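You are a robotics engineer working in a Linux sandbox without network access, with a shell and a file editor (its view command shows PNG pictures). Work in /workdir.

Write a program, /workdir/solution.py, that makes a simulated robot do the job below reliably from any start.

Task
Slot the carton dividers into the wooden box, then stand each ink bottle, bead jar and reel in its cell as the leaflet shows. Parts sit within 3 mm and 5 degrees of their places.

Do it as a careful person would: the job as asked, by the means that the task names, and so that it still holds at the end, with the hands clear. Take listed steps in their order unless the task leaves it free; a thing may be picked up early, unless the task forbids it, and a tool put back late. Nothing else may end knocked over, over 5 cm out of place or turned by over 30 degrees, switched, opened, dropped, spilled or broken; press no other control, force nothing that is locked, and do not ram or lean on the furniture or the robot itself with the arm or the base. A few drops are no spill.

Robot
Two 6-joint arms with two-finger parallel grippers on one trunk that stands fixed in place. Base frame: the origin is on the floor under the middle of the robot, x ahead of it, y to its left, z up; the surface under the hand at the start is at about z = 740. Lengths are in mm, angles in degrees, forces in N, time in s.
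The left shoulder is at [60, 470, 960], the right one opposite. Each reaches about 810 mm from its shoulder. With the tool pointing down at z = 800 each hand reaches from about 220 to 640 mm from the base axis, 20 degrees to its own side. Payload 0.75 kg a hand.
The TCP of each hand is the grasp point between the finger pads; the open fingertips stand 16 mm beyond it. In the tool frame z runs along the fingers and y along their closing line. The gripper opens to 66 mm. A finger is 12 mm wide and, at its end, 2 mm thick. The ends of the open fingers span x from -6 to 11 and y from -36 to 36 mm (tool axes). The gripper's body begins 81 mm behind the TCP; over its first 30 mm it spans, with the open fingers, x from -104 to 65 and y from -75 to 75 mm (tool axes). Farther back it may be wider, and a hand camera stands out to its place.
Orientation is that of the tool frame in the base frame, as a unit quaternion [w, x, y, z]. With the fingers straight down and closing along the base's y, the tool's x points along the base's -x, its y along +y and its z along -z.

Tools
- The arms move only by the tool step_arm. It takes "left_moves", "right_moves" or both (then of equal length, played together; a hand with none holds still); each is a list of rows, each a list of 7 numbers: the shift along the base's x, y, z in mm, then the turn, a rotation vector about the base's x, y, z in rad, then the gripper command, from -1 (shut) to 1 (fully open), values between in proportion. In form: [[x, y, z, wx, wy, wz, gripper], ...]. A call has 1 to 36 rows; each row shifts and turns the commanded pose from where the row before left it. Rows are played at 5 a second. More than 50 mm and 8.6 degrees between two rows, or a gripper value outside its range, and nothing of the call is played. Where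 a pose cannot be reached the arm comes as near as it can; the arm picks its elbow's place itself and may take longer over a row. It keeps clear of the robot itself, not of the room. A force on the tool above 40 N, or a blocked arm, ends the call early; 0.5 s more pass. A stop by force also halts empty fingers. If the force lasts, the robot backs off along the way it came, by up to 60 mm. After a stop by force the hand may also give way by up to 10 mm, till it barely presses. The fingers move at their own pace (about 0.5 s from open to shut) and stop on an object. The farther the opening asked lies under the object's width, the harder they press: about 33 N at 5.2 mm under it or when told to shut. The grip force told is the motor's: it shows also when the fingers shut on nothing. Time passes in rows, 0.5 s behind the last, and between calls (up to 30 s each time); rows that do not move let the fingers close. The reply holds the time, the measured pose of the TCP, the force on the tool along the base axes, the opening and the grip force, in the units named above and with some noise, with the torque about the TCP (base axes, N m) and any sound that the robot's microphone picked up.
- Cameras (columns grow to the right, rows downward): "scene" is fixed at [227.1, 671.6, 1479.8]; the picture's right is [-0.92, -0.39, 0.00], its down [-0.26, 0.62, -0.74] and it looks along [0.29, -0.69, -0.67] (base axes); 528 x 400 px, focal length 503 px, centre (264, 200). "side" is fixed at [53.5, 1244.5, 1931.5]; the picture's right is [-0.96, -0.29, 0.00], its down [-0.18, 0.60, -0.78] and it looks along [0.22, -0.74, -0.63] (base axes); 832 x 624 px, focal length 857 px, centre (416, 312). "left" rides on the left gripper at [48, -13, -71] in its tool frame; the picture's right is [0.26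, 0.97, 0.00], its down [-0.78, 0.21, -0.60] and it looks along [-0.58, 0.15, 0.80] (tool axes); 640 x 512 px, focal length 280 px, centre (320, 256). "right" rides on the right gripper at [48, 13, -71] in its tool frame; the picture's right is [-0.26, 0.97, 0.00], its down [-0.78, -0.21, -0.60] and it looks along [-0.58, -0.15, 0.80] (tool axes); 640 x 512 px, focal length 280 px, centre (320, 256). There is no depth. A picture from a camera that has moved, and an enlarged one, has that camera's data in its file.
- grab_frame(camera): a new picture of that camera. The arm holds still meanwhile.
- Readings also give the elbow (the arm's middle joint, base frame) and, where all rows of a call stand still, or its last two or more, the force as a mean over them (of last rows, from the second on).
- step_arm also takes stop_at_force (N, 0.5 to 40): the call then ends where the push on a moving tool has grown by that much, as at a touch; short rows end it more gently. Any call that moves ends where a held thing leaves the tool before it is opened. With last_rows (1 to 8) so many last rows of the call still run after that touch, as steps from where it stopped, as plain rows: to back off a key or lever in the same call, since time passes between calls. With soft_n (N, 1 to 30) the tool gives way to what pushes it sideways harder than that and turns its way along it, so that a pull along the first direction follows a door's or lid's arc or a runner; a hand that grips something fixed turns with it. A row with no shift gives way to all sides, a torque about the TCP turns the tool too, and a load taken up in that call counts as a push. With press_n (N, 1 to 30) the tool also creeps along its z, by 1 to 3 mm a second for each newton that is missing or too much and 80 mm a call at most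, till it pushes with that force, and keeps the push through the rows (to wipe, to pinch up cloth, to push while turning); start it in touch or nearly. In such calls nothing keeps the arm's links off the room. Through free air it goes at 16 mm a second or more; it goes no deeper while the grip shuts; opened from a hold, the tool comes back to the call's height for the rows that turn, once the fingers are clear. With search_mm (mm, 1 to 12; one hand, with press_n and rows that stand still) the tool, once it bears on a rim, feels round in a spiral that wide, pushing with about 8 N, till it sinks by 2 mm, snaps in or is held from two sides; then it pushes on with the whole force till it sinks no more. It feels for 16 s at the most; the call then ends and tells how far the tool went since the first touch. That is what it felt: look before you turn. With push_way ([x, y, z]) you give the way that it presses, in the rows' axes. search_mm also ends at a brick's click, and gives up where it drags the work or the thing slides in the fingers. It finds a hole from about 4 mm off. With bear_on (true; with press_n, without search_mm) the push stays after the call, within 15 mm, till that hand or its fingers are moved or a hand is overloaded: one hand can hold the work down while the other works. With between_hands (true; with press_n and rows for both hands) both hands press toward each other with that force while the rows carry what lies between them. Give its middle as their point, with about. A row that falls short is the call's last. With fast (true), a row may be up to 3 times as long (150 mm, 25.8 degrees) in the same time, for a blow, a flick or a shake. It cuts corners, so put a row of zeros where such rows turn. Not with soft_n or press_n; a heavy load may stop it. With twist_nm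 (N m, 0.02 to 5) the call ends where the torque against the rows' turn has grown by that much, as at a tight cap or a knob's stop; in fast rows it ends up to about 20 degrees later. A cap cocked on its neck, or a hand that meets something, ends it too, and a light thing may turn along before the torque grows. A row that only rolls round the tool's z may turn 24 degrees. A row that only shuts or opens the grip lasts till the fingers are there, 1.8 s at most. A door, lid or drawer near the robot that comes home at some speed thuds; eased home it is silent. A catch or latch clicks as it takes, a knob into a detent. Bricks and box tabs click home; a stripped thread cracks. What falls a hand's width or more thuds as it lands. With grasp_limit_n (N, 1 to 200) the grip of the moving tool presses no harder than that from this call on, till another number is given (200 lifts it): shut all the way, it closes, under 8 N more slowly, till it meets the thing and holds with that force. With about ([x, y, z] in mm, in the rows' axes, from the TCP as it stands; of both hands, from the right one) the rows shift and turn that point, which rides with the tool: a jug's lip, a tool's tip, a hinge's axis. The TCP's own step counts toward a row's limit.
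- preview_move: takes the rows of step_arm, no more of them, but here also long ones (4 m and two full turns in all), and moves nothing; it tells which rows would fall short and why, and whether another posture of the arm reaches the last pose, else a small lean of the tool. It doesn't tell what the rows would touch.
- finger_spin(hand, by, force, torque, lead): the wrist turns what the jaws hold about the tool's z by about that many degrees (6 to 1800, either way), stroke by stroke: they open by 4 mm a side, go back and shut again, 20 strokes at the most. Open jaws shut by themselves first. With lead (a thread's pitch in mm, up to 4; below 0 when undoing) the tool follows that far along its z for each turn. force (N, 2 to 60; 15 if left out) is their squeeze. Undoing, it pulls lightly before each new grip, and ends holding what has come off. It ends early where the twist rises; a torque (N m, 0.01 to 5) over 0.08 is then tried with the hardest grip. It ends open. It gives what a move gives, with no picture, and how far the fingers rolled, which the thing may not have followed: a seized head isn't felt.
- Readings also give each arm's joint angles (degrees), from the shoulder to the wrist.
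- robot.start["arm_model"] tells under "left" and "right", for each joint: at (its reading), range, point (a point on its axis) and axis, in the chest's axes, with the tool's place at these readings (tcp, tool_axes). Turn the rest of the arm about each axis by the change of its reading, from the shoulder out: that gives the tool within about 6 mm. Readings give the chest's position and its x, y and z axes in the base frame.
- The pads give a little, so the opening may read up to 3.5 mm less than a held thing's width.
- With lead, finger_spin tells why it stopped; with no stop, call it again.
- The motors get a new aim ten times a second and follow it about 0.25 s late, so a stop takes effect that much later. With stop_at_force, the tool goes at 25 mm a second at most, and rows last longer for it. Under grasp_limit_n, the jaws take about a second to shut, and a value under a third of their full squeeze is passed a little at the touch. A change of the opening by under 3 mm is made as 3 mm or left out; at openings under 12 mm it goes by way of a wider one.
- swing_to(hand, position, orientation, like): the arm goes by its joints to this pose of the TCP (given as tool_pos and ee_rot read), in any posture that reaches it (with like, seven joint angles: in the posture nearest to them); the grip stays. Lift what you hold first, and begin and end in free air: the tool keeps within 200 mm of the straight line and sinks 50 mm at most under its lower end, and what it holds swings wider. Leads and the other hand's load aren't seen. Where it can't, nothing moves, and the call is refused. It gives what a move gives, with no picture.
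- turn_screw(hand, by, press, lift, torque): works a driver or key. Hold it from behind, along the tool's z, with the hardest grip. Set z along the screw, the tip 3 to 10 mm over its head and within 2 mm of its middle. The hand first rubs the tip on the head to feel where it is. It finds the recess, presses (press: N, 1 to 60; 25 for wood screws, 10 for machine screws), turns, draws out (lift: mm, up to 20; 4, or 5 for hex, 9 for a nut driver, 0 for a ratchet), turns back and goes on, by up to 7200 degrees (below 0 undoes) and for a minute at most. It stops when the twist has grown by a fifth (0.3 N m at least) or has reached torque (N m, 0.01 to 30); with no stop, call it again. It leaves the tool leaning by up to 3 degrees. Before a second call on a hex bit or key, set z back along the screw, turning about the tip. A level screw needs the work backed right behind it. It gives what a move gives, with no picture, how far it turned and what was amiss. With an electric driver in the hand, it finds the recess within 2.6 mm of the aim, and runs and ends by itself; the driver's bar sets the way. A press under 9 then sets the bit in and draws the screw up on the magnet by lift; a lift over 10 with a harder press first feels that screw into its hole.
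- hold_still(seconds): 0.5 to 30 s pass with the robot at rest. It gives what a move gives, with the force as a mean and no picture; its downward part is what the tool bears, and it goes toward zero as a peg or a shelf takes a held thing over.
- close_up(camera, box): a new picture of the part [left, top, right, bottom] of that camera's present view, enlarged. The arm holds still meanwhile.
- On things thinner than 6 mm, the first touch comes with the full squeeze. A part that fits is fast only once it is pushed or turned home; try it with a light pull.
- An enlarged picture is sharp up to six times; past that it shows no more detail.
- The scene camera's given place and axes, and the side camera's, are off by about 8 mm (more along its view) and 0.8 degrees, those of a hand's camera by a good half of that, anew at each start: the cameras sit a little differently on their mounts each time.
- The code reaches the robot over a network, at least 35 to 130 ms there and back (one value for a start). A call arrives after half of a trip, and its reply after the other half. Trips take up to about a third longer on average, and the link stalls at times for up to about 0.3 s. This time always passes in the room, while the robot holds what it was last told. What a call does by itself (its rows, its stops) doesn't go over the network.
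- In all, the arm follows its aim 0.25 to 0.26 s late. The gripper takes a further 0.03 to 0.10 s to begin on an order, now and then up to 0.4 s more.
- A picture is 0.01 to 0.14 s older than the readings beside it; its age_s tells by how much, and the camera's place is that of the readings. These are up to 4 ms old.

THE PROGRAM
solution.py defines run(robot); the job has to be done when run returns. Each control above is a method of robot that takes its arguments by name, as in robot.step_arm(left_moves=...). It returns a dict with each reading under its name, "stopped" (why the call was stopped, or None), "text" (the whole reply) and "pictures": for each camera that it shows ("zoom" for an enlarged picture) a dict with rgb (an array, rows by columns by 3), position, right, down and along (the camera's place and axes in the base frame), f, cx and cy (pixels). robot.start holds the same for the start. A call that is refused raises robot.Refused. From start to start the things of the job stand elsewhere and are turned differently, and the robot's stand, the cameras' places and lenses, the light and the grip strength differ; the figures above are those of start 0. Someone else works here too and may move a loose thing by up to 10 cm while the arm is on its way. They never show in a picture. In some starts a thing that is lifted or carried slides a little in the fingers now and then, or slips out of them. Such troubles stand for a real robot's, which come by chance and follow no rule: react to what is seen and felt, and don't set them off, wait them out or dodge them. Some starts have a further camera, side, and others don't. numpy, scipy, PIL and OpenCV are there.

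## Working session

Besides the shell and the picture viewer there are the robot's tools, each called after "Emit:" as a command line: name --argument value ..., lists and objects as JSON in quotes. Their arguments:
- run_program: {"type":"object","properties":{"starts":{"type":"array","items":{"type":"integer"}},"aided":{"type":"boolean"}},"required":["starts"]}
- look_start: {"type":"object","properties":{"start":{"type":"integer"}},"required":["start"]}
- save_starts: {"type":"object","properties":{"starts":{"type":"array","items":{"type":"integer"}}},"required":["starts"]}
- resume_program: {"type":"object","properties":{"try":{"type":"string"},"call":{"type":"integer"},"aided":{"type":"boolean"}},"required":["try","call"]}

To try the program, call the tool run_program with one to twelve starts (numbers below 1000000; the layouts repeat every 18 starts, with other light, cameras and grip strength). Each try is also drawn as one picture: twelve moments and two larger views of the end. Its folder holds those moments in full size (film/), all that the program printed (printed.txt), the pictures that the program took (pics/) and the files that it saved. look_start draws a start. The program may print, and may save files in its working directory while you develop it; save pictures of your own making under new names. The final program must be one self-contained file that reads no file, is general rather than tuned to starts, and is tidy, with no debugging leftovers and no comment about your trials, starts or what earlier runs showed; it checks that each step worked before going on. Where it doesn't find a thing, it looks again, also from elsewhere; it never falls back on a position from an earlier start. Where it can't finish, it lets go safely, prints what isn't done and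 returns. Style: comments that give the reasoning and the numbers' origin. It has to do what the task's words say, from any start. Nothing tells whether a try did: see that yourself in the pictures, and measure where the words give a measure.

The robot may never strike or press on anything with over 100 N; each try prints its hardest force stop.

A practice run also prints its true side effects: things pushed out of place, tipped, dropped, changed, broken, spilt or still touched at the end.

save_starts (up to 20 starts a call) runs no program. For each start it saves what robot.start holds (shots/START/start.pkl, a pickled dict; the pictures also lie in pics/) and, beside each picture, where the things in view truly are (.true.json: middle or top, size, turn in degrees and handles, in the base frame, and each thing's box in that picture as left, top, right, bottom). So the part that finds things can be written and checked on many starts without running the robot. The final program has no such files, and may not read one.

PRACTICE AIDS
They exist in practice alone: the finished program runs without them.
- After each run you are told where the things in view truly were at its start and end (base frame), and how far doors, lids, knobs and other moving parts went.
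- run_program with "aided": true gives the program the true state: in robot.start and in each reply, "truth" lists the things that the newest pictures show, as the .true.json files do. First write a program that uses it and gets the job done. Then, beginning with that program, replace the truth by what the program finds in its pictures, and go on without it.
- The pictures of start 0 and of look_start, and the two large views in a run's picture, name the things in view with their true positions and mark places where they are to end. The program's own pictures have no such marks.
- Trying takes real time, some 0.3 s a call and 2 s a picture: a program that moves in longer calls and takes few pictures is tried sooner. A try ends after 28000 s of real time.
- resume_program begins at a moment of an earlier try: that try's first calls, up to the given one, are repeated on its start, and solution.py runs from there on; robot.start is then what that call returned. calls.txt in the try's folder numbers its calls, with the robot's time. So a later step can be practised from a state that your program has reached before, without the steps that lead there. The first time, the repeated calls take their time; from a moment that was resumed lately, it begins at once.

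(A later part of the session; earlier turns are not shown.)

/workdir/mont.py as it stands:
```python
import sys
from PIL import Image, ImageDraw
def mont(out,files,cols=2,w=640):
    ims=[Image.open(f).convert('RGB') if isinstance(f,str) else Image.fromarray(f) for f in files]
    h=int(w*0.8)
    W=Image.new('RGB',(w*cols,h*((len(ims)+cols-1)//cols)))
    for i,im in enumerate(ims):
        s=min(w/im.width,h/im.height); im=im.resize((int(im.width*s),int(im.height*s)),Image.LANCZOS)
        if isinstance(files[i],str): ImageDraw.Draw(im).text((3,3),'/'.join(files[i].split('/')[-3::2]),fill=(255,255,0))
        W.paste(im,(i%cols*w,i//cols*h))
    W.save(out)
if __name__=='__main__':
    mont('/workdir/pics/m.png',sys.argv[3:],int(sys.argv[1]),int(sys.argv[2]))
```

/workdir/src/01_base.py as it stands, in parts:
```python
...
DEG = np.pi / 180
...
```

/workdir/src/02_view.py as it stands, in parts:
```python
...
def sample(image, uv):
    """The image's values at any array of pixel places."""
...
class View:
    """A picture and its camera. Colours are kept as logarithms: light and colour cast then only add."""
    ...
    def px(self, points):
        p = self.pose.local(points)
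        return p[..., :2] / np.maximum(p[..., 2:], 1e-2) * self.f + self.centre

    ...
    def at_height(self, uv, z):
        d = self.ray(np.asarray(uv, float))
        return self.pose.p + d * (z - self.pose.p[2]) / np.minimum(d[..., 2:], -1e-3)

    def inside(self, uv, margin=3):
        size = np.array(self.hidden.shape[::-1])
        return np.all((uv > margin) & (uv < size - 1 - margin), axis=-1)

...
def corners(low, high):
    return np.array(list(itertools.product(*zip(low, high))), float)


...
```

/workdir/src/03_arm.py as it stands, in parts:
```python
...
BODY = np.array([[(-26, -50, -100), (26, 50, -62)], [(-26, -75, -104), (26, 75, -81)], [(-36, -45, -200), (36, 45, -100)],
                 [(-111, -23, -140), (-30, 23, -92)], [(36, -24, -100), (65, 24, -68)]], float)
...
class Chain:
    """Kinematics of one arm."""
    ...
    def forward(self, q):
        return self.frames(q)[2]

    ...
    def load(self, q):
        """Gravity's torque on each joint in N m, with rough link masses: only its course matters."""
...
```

```bash
cd /workdir && cat src/08_job.py src/09_job.py
```

```text
# ---------------------------------------------------------------- putting the parts in

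GOOD = 1.9      # of the 3 mm that are allowed, the rest is left for the error of measuring


class Placer(Hands):
    """The ways in which a hop ends. Each begins with the part in the hand."""

    def as_planned(self, hop):
        """Whether the part still sits in the fingers about as the plan has it."""
        hold, planned = hop.arm.hold, hop.grasp.tool
        return norm(hold.local(PAD) - planned(PAD)) < 4 and hold.R[:, 2] @ planned.R[2] > np.cos(6 * DEG)

    def hand_over(self, divider, hop):
        giver, taker = hop.arm, hop.arm.partner
        self.travel(giver, hop.end @ giver.hold.inv())
        self.watch(giver, divider.centre)
        if not self.inspect(giver):
            raise Failed("the divider can't be made out in the hand")
        if not self.as_planned(hop):
            return
        onward = plan_taking_over(self.scene, taker, divider, divider.pose, giver.pose)
        if not onward:
            raise Failed("the other hand can't get at the divider")
        giver.gripped = giver.gripped @ divider.pose.inv() @ onward.start
        # The open fingers straddle the divider's plane, so within that plane they can't hit it.
        goal = onward.start @ onward.grasp.tool
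        back = -divider.pose.R[:, 0] * np.sign(divider.pose.R[1, 0] * taker.sign)
        waiting = goal.shifted(70 * back + 35 * Z)
        if self.arms_gap(taker, self.route(taker, waiting)) < 15:
            self.park(taker)
        self.check(taker, taker.follow(self.route(taker, waiting), opening=40))
        self.look(taker)
        self.move(taker, goal.shifted(22 * Z))
        self.move(taker, goal, 6)
        self.look(giver)
        self.measure_hold(giver, [self.look(taker)])
        self.check(giver, None)
        self.check(taker, taker.set_grip(28, CARD + 2 * GAPE))
        self.grip(taker, divider, onward.grasp)
        self.let_go(giver)
        giver.set_grip(30)
        self.move(giver, giver.pose.shifted(30 * Z - 50 * back))
        self.park(giver)
        self.check(taker, None)

    def slot_in(self, divider, hop):
        """The grooves leave only 1 mm lengthwise. So one end goes in first, and is drawn up against its wall."""
        arm, box = hop.arm, self.scene.box
        seat, corner = box.pose.inv() @ hop.end, -divider.half * X

        def tool(inward, over_rim, other_end_higher=0):
            R = rot_y(-other_end_higher / (2 * divider.half))
            return box.pose @ seat @ Pose(corner + [inward, 0, CARD_HEIGHT + over_rim] - R @ corner, R) @ arm.hold.inv()

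        def heights():
            """Of the two ends over the floor."""
            if not self.inspect(arm):
                raise Failed("the divider can't be made out in the hand")
            ends = (box.pose @ seat).local(divider.pose([corner, -corner]))
            say("  ends", ends - [corner, -corner], arm.force)  #DEV
            return ends[:, 2]

        def lower(mm, *goals):
            self.check(arm, arm.through([tool(*goal) for goal in goals], mm))
            return heights()
        self.travel(arm, tool(0, 0))
        self.watch(arm, box.pose(seat.p + RIM * Z), hop.end.R[:, 1])
        heights()
        if not self.as_planned(hop):
            return
        for attempt in range(4):
            draw = -1.5 - attempt * 0.7
            lower(8, (1.5, 12, 16))
            self.move(arm, tool(1.5, 5, 16), 4)
            arm.settle(tool(1.5, 5, 16), limits(0.9, 2.5, 0.8, 0.4), arm.hold(corner / 2), 5)
            if (lower(3, (1.5, -8, 16))[0] < CARD_HEIGHT - 3
                    and lower(2, (draw, -8, 16), (draw, -8, 8), (draw, -9, 0)).max() < CARD_HEIGHT - 3
                    and any(lower(3, (0, -CARD_HEIGHT + short)).max() < 4 for short in (1, -1))):
                break
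            self.move(arm, arm.pose.shifted(Z * max(2, MAT_Z + RIM + 6 - divider.pose(divider.hull)[:, 2].min())), 4)
        else:
            raise Failed("the divider does not go into its grooves")
        self.let_go(arm)
        divider.pose = box.pose @ seat
        self.rise(arm)
        views = [self.zoom(arm.partner, box), self.look(arm)]
        self.confirm(box, views, 1.2)
        self.measure_seat(divider, views)

    def measure_seat(self, divider, views):
        """The grooves leave a divider nothing but to stand too high, at one end or both."""
        def fitted(height):
            fit = fit_edges(lambda x, view: outline_at(divider, seat @ Pose(Z * height).nudged(x), view),
                            [0.3, 0.3, 2, 0.01, 0.02, 0.002], views, (6, 3, 2), self.scene.in_sight(divider))
            return fit.share - 0.02 * height, fit.shown, seat @ Pose(Z * height).nudged(fit.x)
        seat = self.scene.box.pose @ divider.home
        share, shown, pose = max(map(fitted, (0, 2.5, 5)), key=lambda found: found[0])
        say("  seat", share, shown, seat.local(pose([-divider.half * X, divider.half * X])))  #DEV
        if share > 0.4:
            divider.pose = pose
        elif shown > 30:
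            divider.lose()

    def carrying_to(self, hop, end, height):
        """The tool's pose for the item at that height over its end pose, as it now sits in the fingers."""
        planned, hold = (end @ hop.grasp.tool).R, hop.arm.hold
        R = rot(turn_between(planned @ hold.R[:, 2], end.R[:, 2])) @ planned
        return Pose(end.p + Z * height - R @ hold.p, R)

    def set_down(self, thing, hop):
        arm = hop.arm
        self.travel(arm, self.carrying_to(hop, hop.end, 0))
        self.measure_hold(arm, [self.look(arm)])
        if not self.as_planned(hop):
            return
        self.move(arm, self.carrying_to(hop, hop.end, 10), 10)
        self.measure_hold(arm, [self.look(arm)])
        self.check(arm, arm.through([self.carrying_to(hop, hop.end, -1)], 3))
        self.let_go(arm)
        thing.pose = hop.end
        self.rise(arm)
        self.confirm(thing, [self.look(arm)])

    def stand_in_cell(self, item, hop):
        arm, box = hop.arm, self.scene.box

        def tool(height):
            return self.carrying_to(hop, Pose(box.pose(item.home.p), hop.end.R), height)
        self.travel(arm, tool(0))
        self.watch(arm, box.pose(60 * Z))
        self.inspect(arm)
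        if not self.as_planned(hop):
            return
        self.move(arm, tool(CARD_HEIGHT + 9), 10)
        self.inspect(arm)
        if not self.as_planned(hop):
            return
        arm.settle(tool(CARD_HEIGHT + 9), limits(1.5, 4, 1.5), arm.hold.p, 4)
        self.check(arm, arm.through([tool(5)], 6))
        self.inspect(arm)
        if norm(item.pose.p - box.pose(item.home.p)) > 13:
            raise Failed(f"the {item.name} does not go into its cell")
        for last_try in (False, False, True):
            self.move(arm, tool(0.5), 2)
            arm.settle(tool(0.5), limits(0.6, 1.5, 1.2), arm.hold.p, 4)
            say("  down", arm.miss(tool(0), arm.hold.p) * [1, 1, 1, 57.3, 57.3, 57.3], arm.force)  #DEV
            grasp = Grasp(Pose(box.pose(item.home.p), hop.end.R).inv() @ tool(0), arm.width)
            self.let_go(arm)
            item.pose = Pose(box.pose(item.home.p), hop.end.R)
            views = [self.look(arm)]
            self.confirm(box, views, 1.2)
            self.confirm(item, views)
            say("  placed", box.pose.local(item.pose.p) - item.home.p)  #DEV
            if self.scene.error(item) < GOOD - 0.3 or last_try:
                break
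            self.grip(arm, item, grasp)
            self.move(arm, tool(3), 2)
        self.rise(arm)


# ---------------------------------------------------------------- the job

class Job(Placer):

    # Where a hand looks on its side: x and y from the mat's middle, and how it is turned.
    TOUR = ((-80, 260, 0), (70, 300, -20), (-190, 300, 0), (-200, 150, -60), (-200, 30, -10), (0, 90, -10))

    def __init__(self, robot, scene):
        super().__init__(robot, scene)
        self.unfound, self.tours = [], 0
        # Far rows first and the middle before the sides: a leaning hand then passes over empty cells.
        self.order = sorted(scene.items, key=lambda item: (-item.home.p[0], abs(item.home.p[1])))

    def know_hand(self, arm):
        """Measure where the camera sits on the hand, and what the opening reads with nothing in the fingers."""
        x, y, _ = self.TOUR[0]
        self.travel(arm, viewpoints(self.scene, arm, self.scene.mat([x, -arm.sign * y, 20]), 300)[0])
        arm.set_grip(0, 0, 0)
        arm.empty = arm.opening
        say("empty", arm.empty, arm.squeeze)  #DEV
        for opening in (24, 34, 16):
            pictures = []
            for step in (opening, OPEN):
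                arm.set_grip(step)
                pictures.append(arm.picture())
            if arm.measure_mount(pictures):
                return

    def find_in(self, views):
        views = [view for view in views if view and view.located]
        if views:
            Finder(self.scene, views).all_lost()
        say("found; lost:", [t.name for t in self.scene.lost()])  #DEV

    def search(self):
        """Look for all that is missing: where it last was, then everywhere, from other angles each time."""
        scene = self.scene
        for thing in scene.lost():
            if thing.last_pose and not thing.pose:
                spot = np.r_[thing.last_pose(thing.middle)[:2], MAT_Z + 20]
                self.find_in([self.look_at(self.nearest(spot)[0], spot, 290, 10, turn) for turn in (20, -45)])
        for _ in range(2):
            if scene.lost():
                views, (shift, swing) = [], ((0, 0), (50, -35), (-30, 30))[self.tours % 3]
                for arm in self.arms:
                    views += [self.look_at(arm, scene.mat([x + shift, -arm.sign * (y - shift), 20]), 290, 10, turn + swing)
                              for x, y, turn in self.TOUR]
                    self.park(arm)
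                self.tours += 1
                self.find_in(views)
        self.unfound = scene.lost()
        scene.racks = scene.racks or [Rack(divider.pose) for divider in scene.dividers if divider.pose]

    def recover(self):
        """After a failed step: note what has left a hand, and get both hands up and clear."""
        for arm in self.arms:
            if arm.held and not self.has_it(arm):
                arm.held.lose()
                arm.held = None
        for arm in self.arms:
            if self.lowest(arm, arm.pose) < CRUISE - 10:
                self.rise(arm)

    def plan(self, part, direct):
        """The part to move next, and how. That is a neighbour if it stands in the way."""
        scene = self.scene
        if isinstance(part, Divider):
            return part, plan_divider(scene, self.arms, part)
        hop = plan_item(scene, self.arms, part, direct)
        if hop is None and not any(arm.held for arm in self.arms):
            loose = [item for item in scene.items if item is not part and item.pose and scene.error(item) > IN_CELL]
            for neighbour in sorted(loose, key=lambda item: norm(item.centre - part.centre))[:4]:
                with scene.supposing({neighbour: None}):
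                    helps = plan_item(scene, self.arms, part, direct)
                aside = helps and plan_item(scene, self.arms, neighbour, False)
                if aside:
                    return neighbour, aside
        return part, hop

    def carry_out(self, part, hop):
        say(part.name, hopstr(hop))  #DEV
        if hop.arm.held is not part:
            self.take(part, hop)
        if isinstance(part, Divider):
            (self.slot_in if hop.last else self.hand_over)(part, hop)
        else:
            (self.stand_in_cell if hop.last else self.set_down)(part, hop)

    def bring(self, part, direct=True):
        """Hop by hop to its place or, if not direct, to a resting place. After a mishap, look and plan anew."""
        scene, failures = self.scene, 0
        for _ in range(16):
            try:
                self.recover()
                if set(scene.lost()) - set(self.unfound):
                    self.search()
                held = next((arm.held for arm in self.arms if arm.held), None)
                if not part.pose or not scene.box.pose or failures > 5 or (not held and scene.error(part) < GOOD):
                    break
                mover, hop = self.plan(held or part, direct and held in (None, part))
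                if not hop:
                    print(f"No way to move the {mover.name} just now.")
                    break
                self.carry_out(mover, hop)
                if not direct and mover is part and not hop.arm.held:
                    break
            except (Failed, self.robot.Refused) as failure:
                print(f"While bringing the {part.name}: {failure}.")
                failures += 1
        self.empty_hands()

    def empty_hands(self):
        """Put down whatever is still held: an item on a free spot, a divider back in a rack."""
        for arm in self.arms * 3:
            try:
                self.recover()
                thing = arm.held
                if thing:
                    places = resting_places(self.scene, thing) if isinstance(thing, Item) else [
                        Place(rack.pose) for rack in self.scene.racks if self.scene.distance(rack.pose([15 * Z]), thing)[0] > 3]
                    hops = [cheapest_hop(self.scene, [arm], thing, [Place(thing.pose), place]) for place in places]
                    if any(hops):
                        self.set_down(thing, min(hops, key=cost_of))
            except (Failed, self.robot.Refused) as failure:
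                print(f"While emptying the {arm.hand} hand: {failure}.")

    def fetch_from_behind(self):
        """An item behind the box is reached low over it. Where earlier ones would bar that, it comes forward now."""
        scene = self.scene
        for n, item in enumerate(self.order):
            if n and item.pose and scene.box.pose and norm(item.centre - scene.box.centre) < 300:
                with scene.supposing({earlier: scene.box.pose @ earlier.home for earlier in self.order[:n]}):
                    in_turn = cost_of(plan_item(scene, self.arms, item))
                if in_turn > REGRASP:
                    with scene.supposing({earlier: None for earlier in self.order[:n]}):
                        early = cost_of(plan_item(scene, self.arms, item, False))
                    say("behind?", item.name, in_turn, early)  #DEV
                    if early + 2 < in_turn:
                        self.bring(item, direct=False)

    def check_box(self):
        """Measure all that is in the box afresh, from above."""
        scene, views = self.scene, []
        for arm in self.arms:
            view = self.look_at(arm, scene.box.pose([0, -30 * arm.sign, 40]), 210, 12)
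            if view and view.located:
                views.append(self.zoom(arm, scene.box))
            self.park(arm)
        if views:
            self.confirm(scene.box, views, 1.2)
            for part in scene.parts:
                if scene.error(part) < IN_CELL:
                    if isinstance(part, Divider):
                        self.measure_seat(part, views)
                    elif self.refit(part, views) is False:
                        part.lose()
        say("errors", np.array([scene.error(part) for part in scene.parts]), scene.mat.local(scene.box.pose.p), rotvec(scene.mat.R.T @ scene.box.pose.R) / DEG)  #DEV

    def undone(self):
        return [part for part in self.scene.dividers + self.order if self.scene.error(part) >= GOOD]

    def work(self):
        for arm in self.arms:
            self.know_hand(arm)
        for divider in self.scene.dividers:
            self.bring(divider)
        self.fetch_from_behind()
        for _ in range(4):
            for part in self.undone():
                self.bring(part)
            self.unfound = []
            try:
                if self.scene.box.pose:
                    self.check_box()
            except Failed as failure:
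                print(f"While checking the box: {failure}.")
            if not self.undone():
                return


def run(robot):
    robot = Spy(robot)  #DEV
    job = Job(robot, Scene(find_mat(View(robot.start["pictures"]["scene"]))[0]))
    try:
        job.work()
    except (Failed, robot.Refused) as failure:
        print(f"Stopping: {failure}.")
        job.empty_hands()
    finally:  #DEV
        dump()  #DEV
    wrong = [part.name for part in job.undone() if job.scene.error(part) > 3]
    print(" " * 3000)  #DEV
    print("Not in place: " + ", ".join(wrong) + "." if wrong else "All parts are in place.")
```

```bash
cd /workdir && cat lib.py ed.py build.py pr.sh exp/prev.py; ls runs | tail -20; ls shots/0 shots/0/pics
```

```text
import sys,glob; sys.path.insert(0,'/workdir')
from dev import *
for _f in sorted(glob.glob('/workdir/src/[0-9]*.py')): exec(compile(open(_f).read(),_f,'exec'))
OFF={0:0,1:50,2:100,3:0,4:0,5:-50,6:0,7:0,8:0,9:0,10:100,11:-50,12:0,13:100,14:50,15:0,16:-100,17:0}
def true_mat(s): return Pose([544.7,-15.25+OFF[s%18],749.])
def draw(view,pts,col=(0,255,0),im=None,k=2):
    if im is None: im=cv2.resize(view.rgb,None,fx=k,fy=k,interpolation=cv2.INTER_CUBIC)
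    for u in view.px(pts):
        if np.abs(u).max()<1e4: cv2.circle(im,tuple(np.round(((u+.5)*k-.5)*16).astype(int).tolist()),12,col,-1,cv2.LINE_AA,4)
    return im
def vrect(v,*a): return rect(v.rgb,v.pose.p,v.pose.R,v.f,*(v.centre+.5),*a)
def loadlog(run): return pickle.load(open(run+'/log.pkl','rb'))
def picfiles(run): return [f for f in sorted(glob.glob(f'{run}/pics/*.png'),key=lambda f:int(f.split('/')[-1].split('_')[0])) if '/000_' not in f]
def loadview(run,n,L=None,true=False):
    l=[l for l in (L or loadlog(run)) if l['kind']=='view' and l['n']==n][0]
    v=View(loadpic(picfiles(run)[n-1])); v.pose=Pose(*l['mount']); v.opening=l['opening']; Arm.hide_fingers(v,v)
    v.pose=Pose(*l['cam']); v.light=l['light']; v.located=l['located']; v.l=l; v.mat=Pose(*l['mat'])
    if true: T=true_mat(int(run.split('start')[-1])); v.pose=T@v.mat.inv()@v.pose; v.mat=T
    return v
def last(s): return sorted(glob.glob(f'runs/*_start{s}'))[-1]
def truth0(s):
    T={}
    for f in glob.glob(f'shots/{s%18}/pics/*.true.json')+glob.glob(f'shots/{s%18}/*.true.json'):
        j=json.load(open(f)); j=j if isinstance(j,list) else j['things']
        for t in j:
            if 'divider' not in t['name']: T[t['name'].split()[0]]=t
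    B={17:(323,-245,766),1:(345,-257,766),2:(398.7,-204.4,775),3:(377,-373,766),11:(337.5,-307.4,766),13:(348,-185,756),14:(352,-298,756),16:(285,-391,766),4:(440,-237,775),6:(461,-353,775)}
    if s%18 in B: c=B[s%18]; T['black']=dict(centre=np.array(c,float),tilt=90*(c[2]==756),yaw=90)
    return T
def allviews(run,true=True,zoom=False):
    L=loadlog(run); return [loadview(run,l['n'],L,true) for l in L if l['kind']=='view' and (zoom or not l.get('zoom'))]
def true_scene(s):
    S=Scene(true_mat(s)); T=truth0(s)
    for it in S.items:
        if it.colour in T:
            t=T[it.colour]; R=np.eye(3) if t['tilt']<30 else rot_z(t['yaw']*DEG+np.pi/2)@rot_y(np.pi/2)
            if R[2,2]<.5 and R[:,2]@((t['centre']-S.mat.p)*[1,1,0])<0: R=rot_z(np.pi)@R
            it.pose=Pose(t['centre']-R@it.middle,R)
    return S
SURV=[17,19,20,21,22,24,29,31,32,34]
class FakeRobot:
    def __init__(s,n): s.start=pickle.load(open(f'shots/{n%18}/start.pkl','rb'))
def full_scene(s):
    S=true_scene(s); S.box.pose=Pose([525,-15+OFF[s%18],749])
    for d,x in zip(S.dividers,(565,605,445,485,525)): d.pose=Pose([x,245+OFF[s%18],749],rot_z(-np.pi/2)); S.racks.append(Rack(d.pose))
    return S,Hands(FakeRobot(s),S).arms
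def scene_of(v):
    S=Scene(v.mat)
    for t,p in zip([S.box]+S.dividers+S.items,v.l['things']): t.pose=p and Pose(*p)
    return S
def overlay(run,ns,cols=2,w=900,names=None,crop=None):
    from mont import mont
    L=loadlog(run); ims=[]
    for n in ns:
        v=loadview(run,n,L); S=scene_of(v); im=None
        for t in S.things():
            if names is None or any(k in t.name for k in names):
                p,_,f=outline_at(t,t.pose,v); f=f&S.in_sight(t)(v,p)&v.shows(v.px(p)); im=draw(v,p[f],im=im,k=3)
        if im is None: im=draw(v,np.zeros((0,3)),k=3)
        if crop: im=np.ascontiguousarray(im[crop[1]*3:crop[3]*3,crop[0]*3:crop[2]*3])
        cv2.putText(im,'%d %s %s'%(n,v.l['hand'],v.l.get('by')),(5,40),0,1.3,(255,255,0),2); ims.append(im)
    mont('pics/m.png',ims,cols,w)
def plays(run,t0,t1):
    np.set_printoptions(precision=1,suppress=True,linewidth=220)
    for l in loadlog(run):
        if l['kind']=='play' and t0<l['t']<t1: print('%.0f'%l['t'],l['hand'][0],l['rows'],Pose(l['p'],l['R'])(PAD),'o',l['opening'],'F',l['force'].round(),'q',(l['q']/DEG).round(),'off',(l['q']-l['aim'])/DEG,'trim',l['trim'][:3]/DEG)
def sub(f,*pairs):
    import glob
    p=glob.glob(f'/workdir/src/{f}*')[0] if f[0].isdigit() else f; t=open(p).read()
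    for a,b in zip(pairs[::2],pairs[1::2]):
        if isinstance(a,tuple): i=t.index(a[0]); j=t.index(a[1],i+1) if a[1] else len(t); t=t[:i]+b+t[j:]
        else:
            assert t.count(a)==1,(t.count(a),a); t=t.replace(a,b)
    open(p,'w').write(t)
import sys,glob
final='--final' in sys.argv; extra=[a for a in sys.argv[1:] if a!='--final']
F=sorted(glob.glob('/workdir/src/[0-9]*.py')); F=[F[1],F[0]]+F[2:]+extra
t=''.join(open(f).read() for f in F)
if final: t=''.join(l for l in t.splitlines(True) if not l.rstrip().endswith('#DEV')).rstrip()+'\n'
compile(t,'s','exec'); open('/workdir/solution.py','w').write(t); print(len(t.splitlines()),'lines')
cat $1/printed.txt | grep -v '^ *$' | sed 's/\([0-9]\.[0-9][0-9]\)[0-9]\{8,\}/\1/g; s/ \[["'"'"']stopped.*//' | cut -c1-190
def run(robot):
    robot=Spy(robot)
    S=Scene(find_mat(View(robot.start['pictures']['scene']))[0]); J=Job(robot,S); L,R=J.arms
    J.park(R); J.park(L)
    def prev(a,qs):
        rows=[]; P=a.aim
        for q in qs:
            n=a.chain.forward(np.array(q)*DEG); rows.append([*n.minus(P).tolist(),1.]); P=n
        r=robot.preview_move(**{a.hand+'_moves':rows}); return r
    for q in ([-40,30,79,20,55,40],[-72,40,79,40,59,83],[-72,46,79,42,55,79],[-72,50,79,42,55,79],[-80,46,79,42,55,79],[-60,50,79,42,55,79],[-30,75,30,0,55,0],[-30,55,50,0,10,0],[-30,55,50,0,60,179]):
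        r=prev(L,[q]); print(q,{k:v for k,v in r.items() if k!='text'},r['text'])
    def mv(a,q):
        q=np.array(q)*DEG; rows=[]
        for k in a.between(a.aim_q,q,40,8*DEG):
            n=a.chain.forward(k); rows.append([*n.minus(a.aim).tolist(),0.]); a.aim=n; a.aim_q=k
        r=robot.step_arm(**{a.hand+'_moves':rows}); a.read(r)
        say(q/DEG,(a.q-q)/DEG,a.force,[l for l in r['text'].split('\n') if not l.startswith(('left_','right_','chest','t:','left joints','right joints'))])
    for q in ([-72,35,79,40,59,83],[-72,40,79,40,59,83],[-72,42,79,42,55,79],[-72,44,79,42,55,79],[-72,45,79,42,55,79],[-72,46,79,42,55,79]): mv(L,q)
    robot.grab_frame(camera='scene'); robot.grab_frame(camera='side')
    mv(L,[-72,35,79,40,59,83])
007_start0
007_start18
008_start17
008_start19
008_start20
008_start21
008_start22
008_start24
008_start29
008_start31
008_start32
008_start34
009_start0
009_start36
010_start0
011_start0
011_start1
011_start16
011_start2
012_start0
shots/0:
pics
start.pkl

shots/0/pics:
000_left.json
000_left.png
000_left.true.json
000_right.json
000_right.png
000_right.true.json
000_scene.json
000_scene.png
000_scene.true.json
000_side.json
000_side.png
000_side.true.json
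```

View /workdir/shots/0/pics/000_side.png

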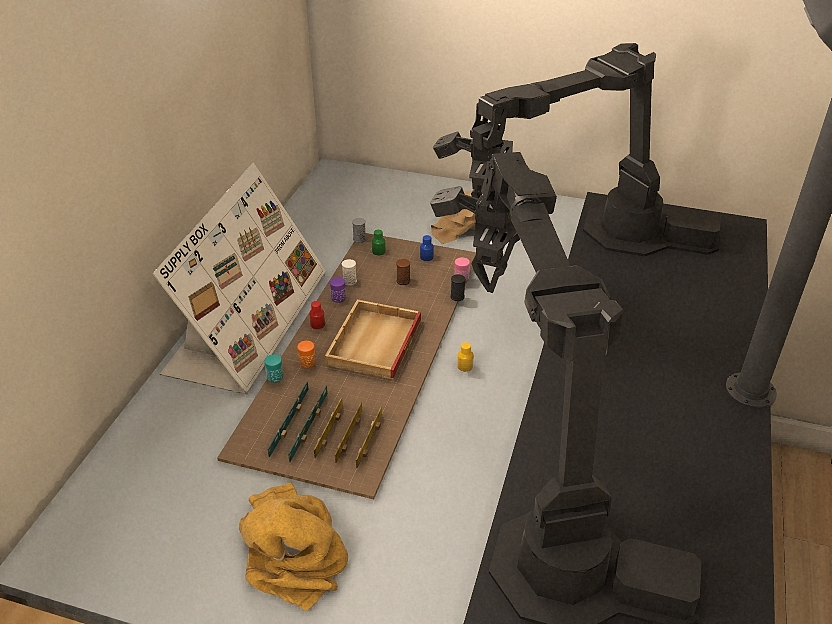

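```bash
cd /workdir && ./py - <<'E'
from lib import *
for s in range(18):
    st=pickle.load(open(f'shots/{s}/start.pkl','rb'))
    out=[]
    for cam in ('side','scene'):
        if cam not in st['pictures']: continue
        v=View(st['pictures'][cam])
        xs=np.arange(100,330,1.0); row=[]
        for y in (-450,-250,-100,50,200,350):
            P=np.c_[xs,np.full(len(xs),y),np.full(len(xs),833.)]
            uv=v.px(P); ok=v.inside(uv); g=sample(v.smooth,uv).mean(1)
            d=np.diff(g)*ok[1:]*ok[:-1]; row.append(int(xs[d.argmax()]) if d.max()>0.1 else None)
        out.append((cam,row))
    print(s,st['chest position'],st['arm_model']['left']['point'][:2],out)
v=View(pickle.load(open(f'shots/0/start.pkl','rb'))['pictures']['side'])
print(v.at_height(np.array([[586,193],[466,623],[766,220]]),833))
E
cat runs/012_start0/printed.txt | cut -c1-420 | head -40
```

```text
0 [0.1, 0.0, 960.0] [[60.0, 470.0, -48.0], [60.0, 470.0, 0.0]] [('side', [177, 237, 219, 177, 177, 178]), ('scene', [306, 252, 160, 161, 167, None])]
1 [0.1, -0.0, 960.0] [[60.0, 470.0, -48.0], [60.0, 470.0, 0.0]] [('side', [219, 221, 222, 223, 224, 226]), ('scene', [None, 182, 164, 166, 168, 170])]
2 [0.0, 0.0, 960.0] [[60.0, 470.0, -48.0], [60.0, 470.0, 0.0]] [('side', [328, 173, 172, 316, 267, None]), ('scene', [None, 182, 182, 298, 291, 285])]
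3 [-0.0, -0.1, 960.1] [[60.0, 470.0, -48.0], [60.0, 470.0, 0.0]] [('side', [309, 227, 227, 227, 228, 228]), ('scene', [179, 179, 179, 179, 179, None])]
4 [0.3, -0.0, 960.1] [[60.0, 470.0, -48.0], [60.0, 470.0, 0.0]] [('side', [236, 229, 210, 210, 209, 209]), ('scene', [176, 175, 176, 243, 176, 175])]
5 [-0.1, -0.1, 960.1] [[60.0, 470.0, -48.1], [60.0, 470.0, 0.0]] [('side', [156, 159, 160, 162, 191, 165]), ('scene', [212, 235, 253, 209, 207, 206])]
6 [0.1, 0.1, 959.8] [[60.0, 470.0, -48.0], [60.0, 470.0, 0.0]] [('side', [225, 226, 227, 228, 229, 230]), ('scene', [204, 189, 187, 198, 197, None])]
7 [0.0, 0.0, 960.0] [[60.0, 470.0, -48.0], [60.0, 470.0, 0.0]] [('side', [235, 242, 242, 241, 241, 242]), ('scene', [254, 179, 178, 178, 178, 178])]
8 [-0.1, -0.0, 959.9] [[60.0, 470.0, -48.0], [60.0, 470.0, 0.0]] [('side', [None, 210, 182, 170, 177, None]), ('scene', [None, 171, 220, 258, 293, 166])]
9 [0.2, -0.1, 960.0] [[60.0, 470.0, -48.0], [60.0, 470.0, 0.0]] [('side', [None, 295, 181, 181, 322, 312]), ('scene', [218, 293, 218, 217, 218, 216])]
10 [0.1, 0.0, 959.9] [[60.0, 470.0, -48.0], [60.0, 470.0, 0.0]] [('side', [175, 175, 175, 175, 223, 175]), ('scene', [None, 217, 217, None, 221, 222])]
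11 [0.1, 0.2, 959.9] [[60.0, 470.0, -48.0], [60.0, 470.0, 0.0]] [('side', [163, 165, 166, 300, 257, None]), ('scene', [229, 226, 258, 225, 224, 224])]
12 [0.1, -0.1, 960.0] [[60.0, 470.0, -48.0], [60.0, 470.0, 0.0]] [('side', [164, 164, 165, 166, 312, None]), ('scene', [None, 189, 190, 127, 324, 194])]
13 [0.1, -0.0, 959.9] [[60.0, 470.0, -48.0], [60.0, 470.0, 0.0]] [('side', [174, 174, 173, 173, 173, 191]), ('scene', [222, 220, 219, 219, 219, 316])]
14 [0.0, 0.1, 960.2] [[60.0, 470.0, -48.0], [60.0, 470.0, 0.0]] [('side', [None, 183, 183, 182, None, 305]), ('scene', [216, 208, 215, 183, 182, 184])]
15 [-0.1, 0.1, 960.0] [[60.0, 470.0, -48.0], [60.0, 470.0, 0.0]] [('side', [185, 185, 184, 183, 183, 221]), ('scene', [229, 167, 230, 229, 231, 231])]
16 [-0.0, -0.1, 960.2] [[60.0, 470.0, -48.1], [60.0, 470.0, 0.0]] [('side', [299, 294, 186, 187, 187, None]), ('scene', [231, 233, 235, 238, 237, 240])]
17 [-0.1, -0.1, 960.1] [[60.0, 470.0, -48.0], [60.0, 470.0, 0.0]] [('side', [180, 178, 177, 177, 311, None]), ('scene', [188, 188, 188, 189, 188, 204])]
[[ 176.91 -604.57  833.  ]
 [ 175.33  596.01  833.  ]
 [-242.26 -605.71  833.  ]]
[-40, 30, 79, 20, 55, 40] {'stopped': None, 'every row is in reach': '', 'pictures': {}} every row is in reach
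[-72, 40, 79, 40, 59, 83] {'stopped': None, 'every row is in reach': '', 'pictures': {}} every row is in reach
[-72, 46, 79, 42, 55, 79] {'stopped': None, 'left hand would fall short': "row 1 (row 1: the arm would meet the robot's body; short by 31.0 mm and 11.0 degrees; no clear posture reaches the last pose from here; it does with the tool turned by [-10.0, 10.0, -6.0] degrees about the base axes)", 'pictures': {}} left hand would fall short: row 1 (row 1: the arm would meet the robot's body; short by 31.0 mm and 11.0 degre
[-72, 50, 79, 42, 55, 79] {'stopped': None, 'left hand would fall short': "row 1 (row 1: the arm would meet the robot's body; short by 59.0 mm and 23.0 degrees; no clear posture reaches the last pose from here; it does with the tool turned by [-1.0, 15.0, 1.0] degrees about the base axes)", 'pictures': {}} left hand would fall short: row 1 (row 1: the arm would meet the robot's body; short by 59.0 mm and 23.0 degrees
[-80, 46, 79, 42, 55, 79] {'stopped': None, 'left hand would fall short': "row 1 (row 1: the arm would meet the robot's body; short by 54.0 mm and 19.0 degrees; no clear posture reaches the last pose from here; it does with the tool turned by [1.0, 15.0, 0.0] degrees about the base axes)", 'pictures': {}} left hand would fall short: row 1 (row 1: the arm would meet the robot's body; short by 54.0 mm and 19.0 degrees;
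[-60, 50, 79, 42, 55, 79] {'stopped': None, 'every row is in reach': '', 'pictures': {}} every row is in reach
[-30, 75, 30, 0, 55, 0] {'stopped': None, 'left hand would fall short': 'row 1 (row 1: joint 2 at its end (1 is at the shoulder); short by 13.0 mm and 0.0 degrees; no clear posture reaches the last pose from here; it does with the tool turned by [-8.0, -13.0, 0.0] degrees about the base axes)', 'pictures': {}} left hand would fall short: row 1 (row 1: joint 2 at its end (1 is at the shoulder); short by 13.0 mm and 0.
[-30, 55, 50, 0, 10, 0] {'stopped': None, 'every row is in reach': '', 'pictures': {}} every row is in reach
[-30, 55, 50, 0, 60, 179] {'stopped': None, 'left hand would fall short': 'row 1 (row 1: joint 6 at its end (1 is at the shoulder); short by 9.0 mm and 5.0 degrees; no clear posture reaches the last pose from here; it does with the tool turned by [4.0, -14.0, 3.0] degrees about the base axes)', 'pictures': {}} left hand would fall short: row 1 (row 1: joint 6 at its end (1 is at the shoulder); short by 9.0 mm and 5.0
5/12 p0 [-72.0 35.0 79.0 40.0 59.0 83.0] [0.02 0.77 0.78 -0.25 0.17 -0.51] [-2.3 7.4 0.3] []
5/13 p0 [-72.0 40.0 79.0 40.0 59.0 83.0] [-0.02 0.78 0.6 -0.09 0.02 -0.43] [-2.3 5.8 1.4] []
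5/14 p0 [-72.0 42.0 79.0 42.0 55.0 79.0] [-0.03 0.97 0.38 -0.29 0.39 0.46] [-1.8 7.5 1.2] []
5/15 p0 [-72.0 44.0 79.0 42.0 55.0 79.0] [0.08 -0.54 0.05 -0.23 0.04 0.38] [-1.2 7.3 10.3] ["left hand out of reach, approached as far as the arm can: row 1 (row 1: the arm would meet the robot's body; short by 5.0 mm and 0.0 degrees)"]
5/16 p0 [-72.0 45.0 79.0 42.0 55.0 79.0] [0.09 -1.55 0.07 -0.2 -0.02 0.42] [-1.3 5.4 11.7] ["left hand out of reach, approached as far as the arm can: row 1 (row 1: the arm would meet the robot's body; short by 9.0 mm and 1.0 degrees)"]
5/17 p0 [-72.0 46.0 79.0 42.0 55.0 79.0] [0.1 -2.54 0.06 -0.2 -0.03 0.42] [-1.5 5.1 10.9] ["left hand out of reach, approached as far as the arm can: row 1 (row 1: the arm would meet the robot's body; short by 9.0 mm and 1.0 degrees)"]
5/20 p2 [-72.0 35.0 79.0 40.0 59.0 83.0] [0.01 0.7 -0.94 -0.2 0.82 -0.02] [-0.6 -0.1 -3.5] []
```

```bash
cd /workdir && ./py - <<'E'
from lib import *
np.set_printoptions(precision=1,suppress=True)
C=Chain([60,470,960])
for q in ([-72,43.4,79,42,55,79],[-72,40,79,40,59,83],[-60,50,79,42,55,79]):
    T=C.forward(np.array(q)*DEG)
    print(q,T.p)
    for b in BODY:
        P=T(corners(*b)); d=np.maximum(P[:,0]-178,P[:,2]-833); print('   ',P[d.argmin()],d.min())
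for s in (0,1,3,5,7,16):
    st=pickle.load(open(f'shots/{s}/start.pkl','rb'))
    print(s,[(c,np.array(st['pictures'][c]['position'])) for c in ('side','scene') if c in st['pictures']])
E
./py mont.py 2 800 shots/7/pics/000_side.png shots/16/pics/000_scene.png
```

```text
[-72, 43.4, 79, 42, 55, 79] [329.2  -4.3 812.3]
    [247.1  41.5 878.1] 69.10183352195244
    [242.9  66.4 880.6] 64.90189818212991
    [239.3  35.8 872.5] 61.30624129137124
    [184.2   8.  823.9] 6.21050395035283
    [299.8  20.6 914.2] 121.81059662795826
[-72, 40, 79, 40, 59, 83] [327.6   2.6 841.5]
    [253.6 -53.4 909.1] 76.10323258223059
    [254.7  72.1 893.6] 76.72767411423058
    [245.  -49.  903.4] 70.44453142402608
    [186.2 -31.4 854.4] 21.389850127518343
    [298.8  24.3 944.3] 120.84501875898906
[-60, 50, 79, 42, 55, 79] [411.7  79.8 751.8]
    [325.8 100.6 825.1] 147.8426365323079
    [316.8 123.7 830.5] 138.7981784107343
    [268.5  71.9 902.7] 90.49009963663997
    [243.9  49.6 809.9] 65.86390169785315
    [383.7  87.7 856.8] 205.70686951413052
0 [('side', array([  53.5, 1244.5, 1931.5])), ('scene', array([ 227.1,  671.6, 1479.8]))]
1 [('side', array([ 785.7,  602.9, 1590.1])), ('scene', array([ 210.2, -443. , 1663. ]))]
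3 [('side', array([ 742. ,  437.5, 1618.7])), ('scene', array([ 103.3,  387.1, 1651. ]))]
5 [('side', array([ -76.1, 1011.4, 2058.9])), ('scene', array([ 660.3,  534.3, 1547.5]))]
7 [('side', array([ 786. ,  634.8, 1382.4])), ('scene', array([ 127.4, 1021.4, 1558.6]))]
16 [('side', array([ 295.8,  619.3, 1350.5])), ('scene', array([ 786.5, -622.3, 1545.9]))]
```

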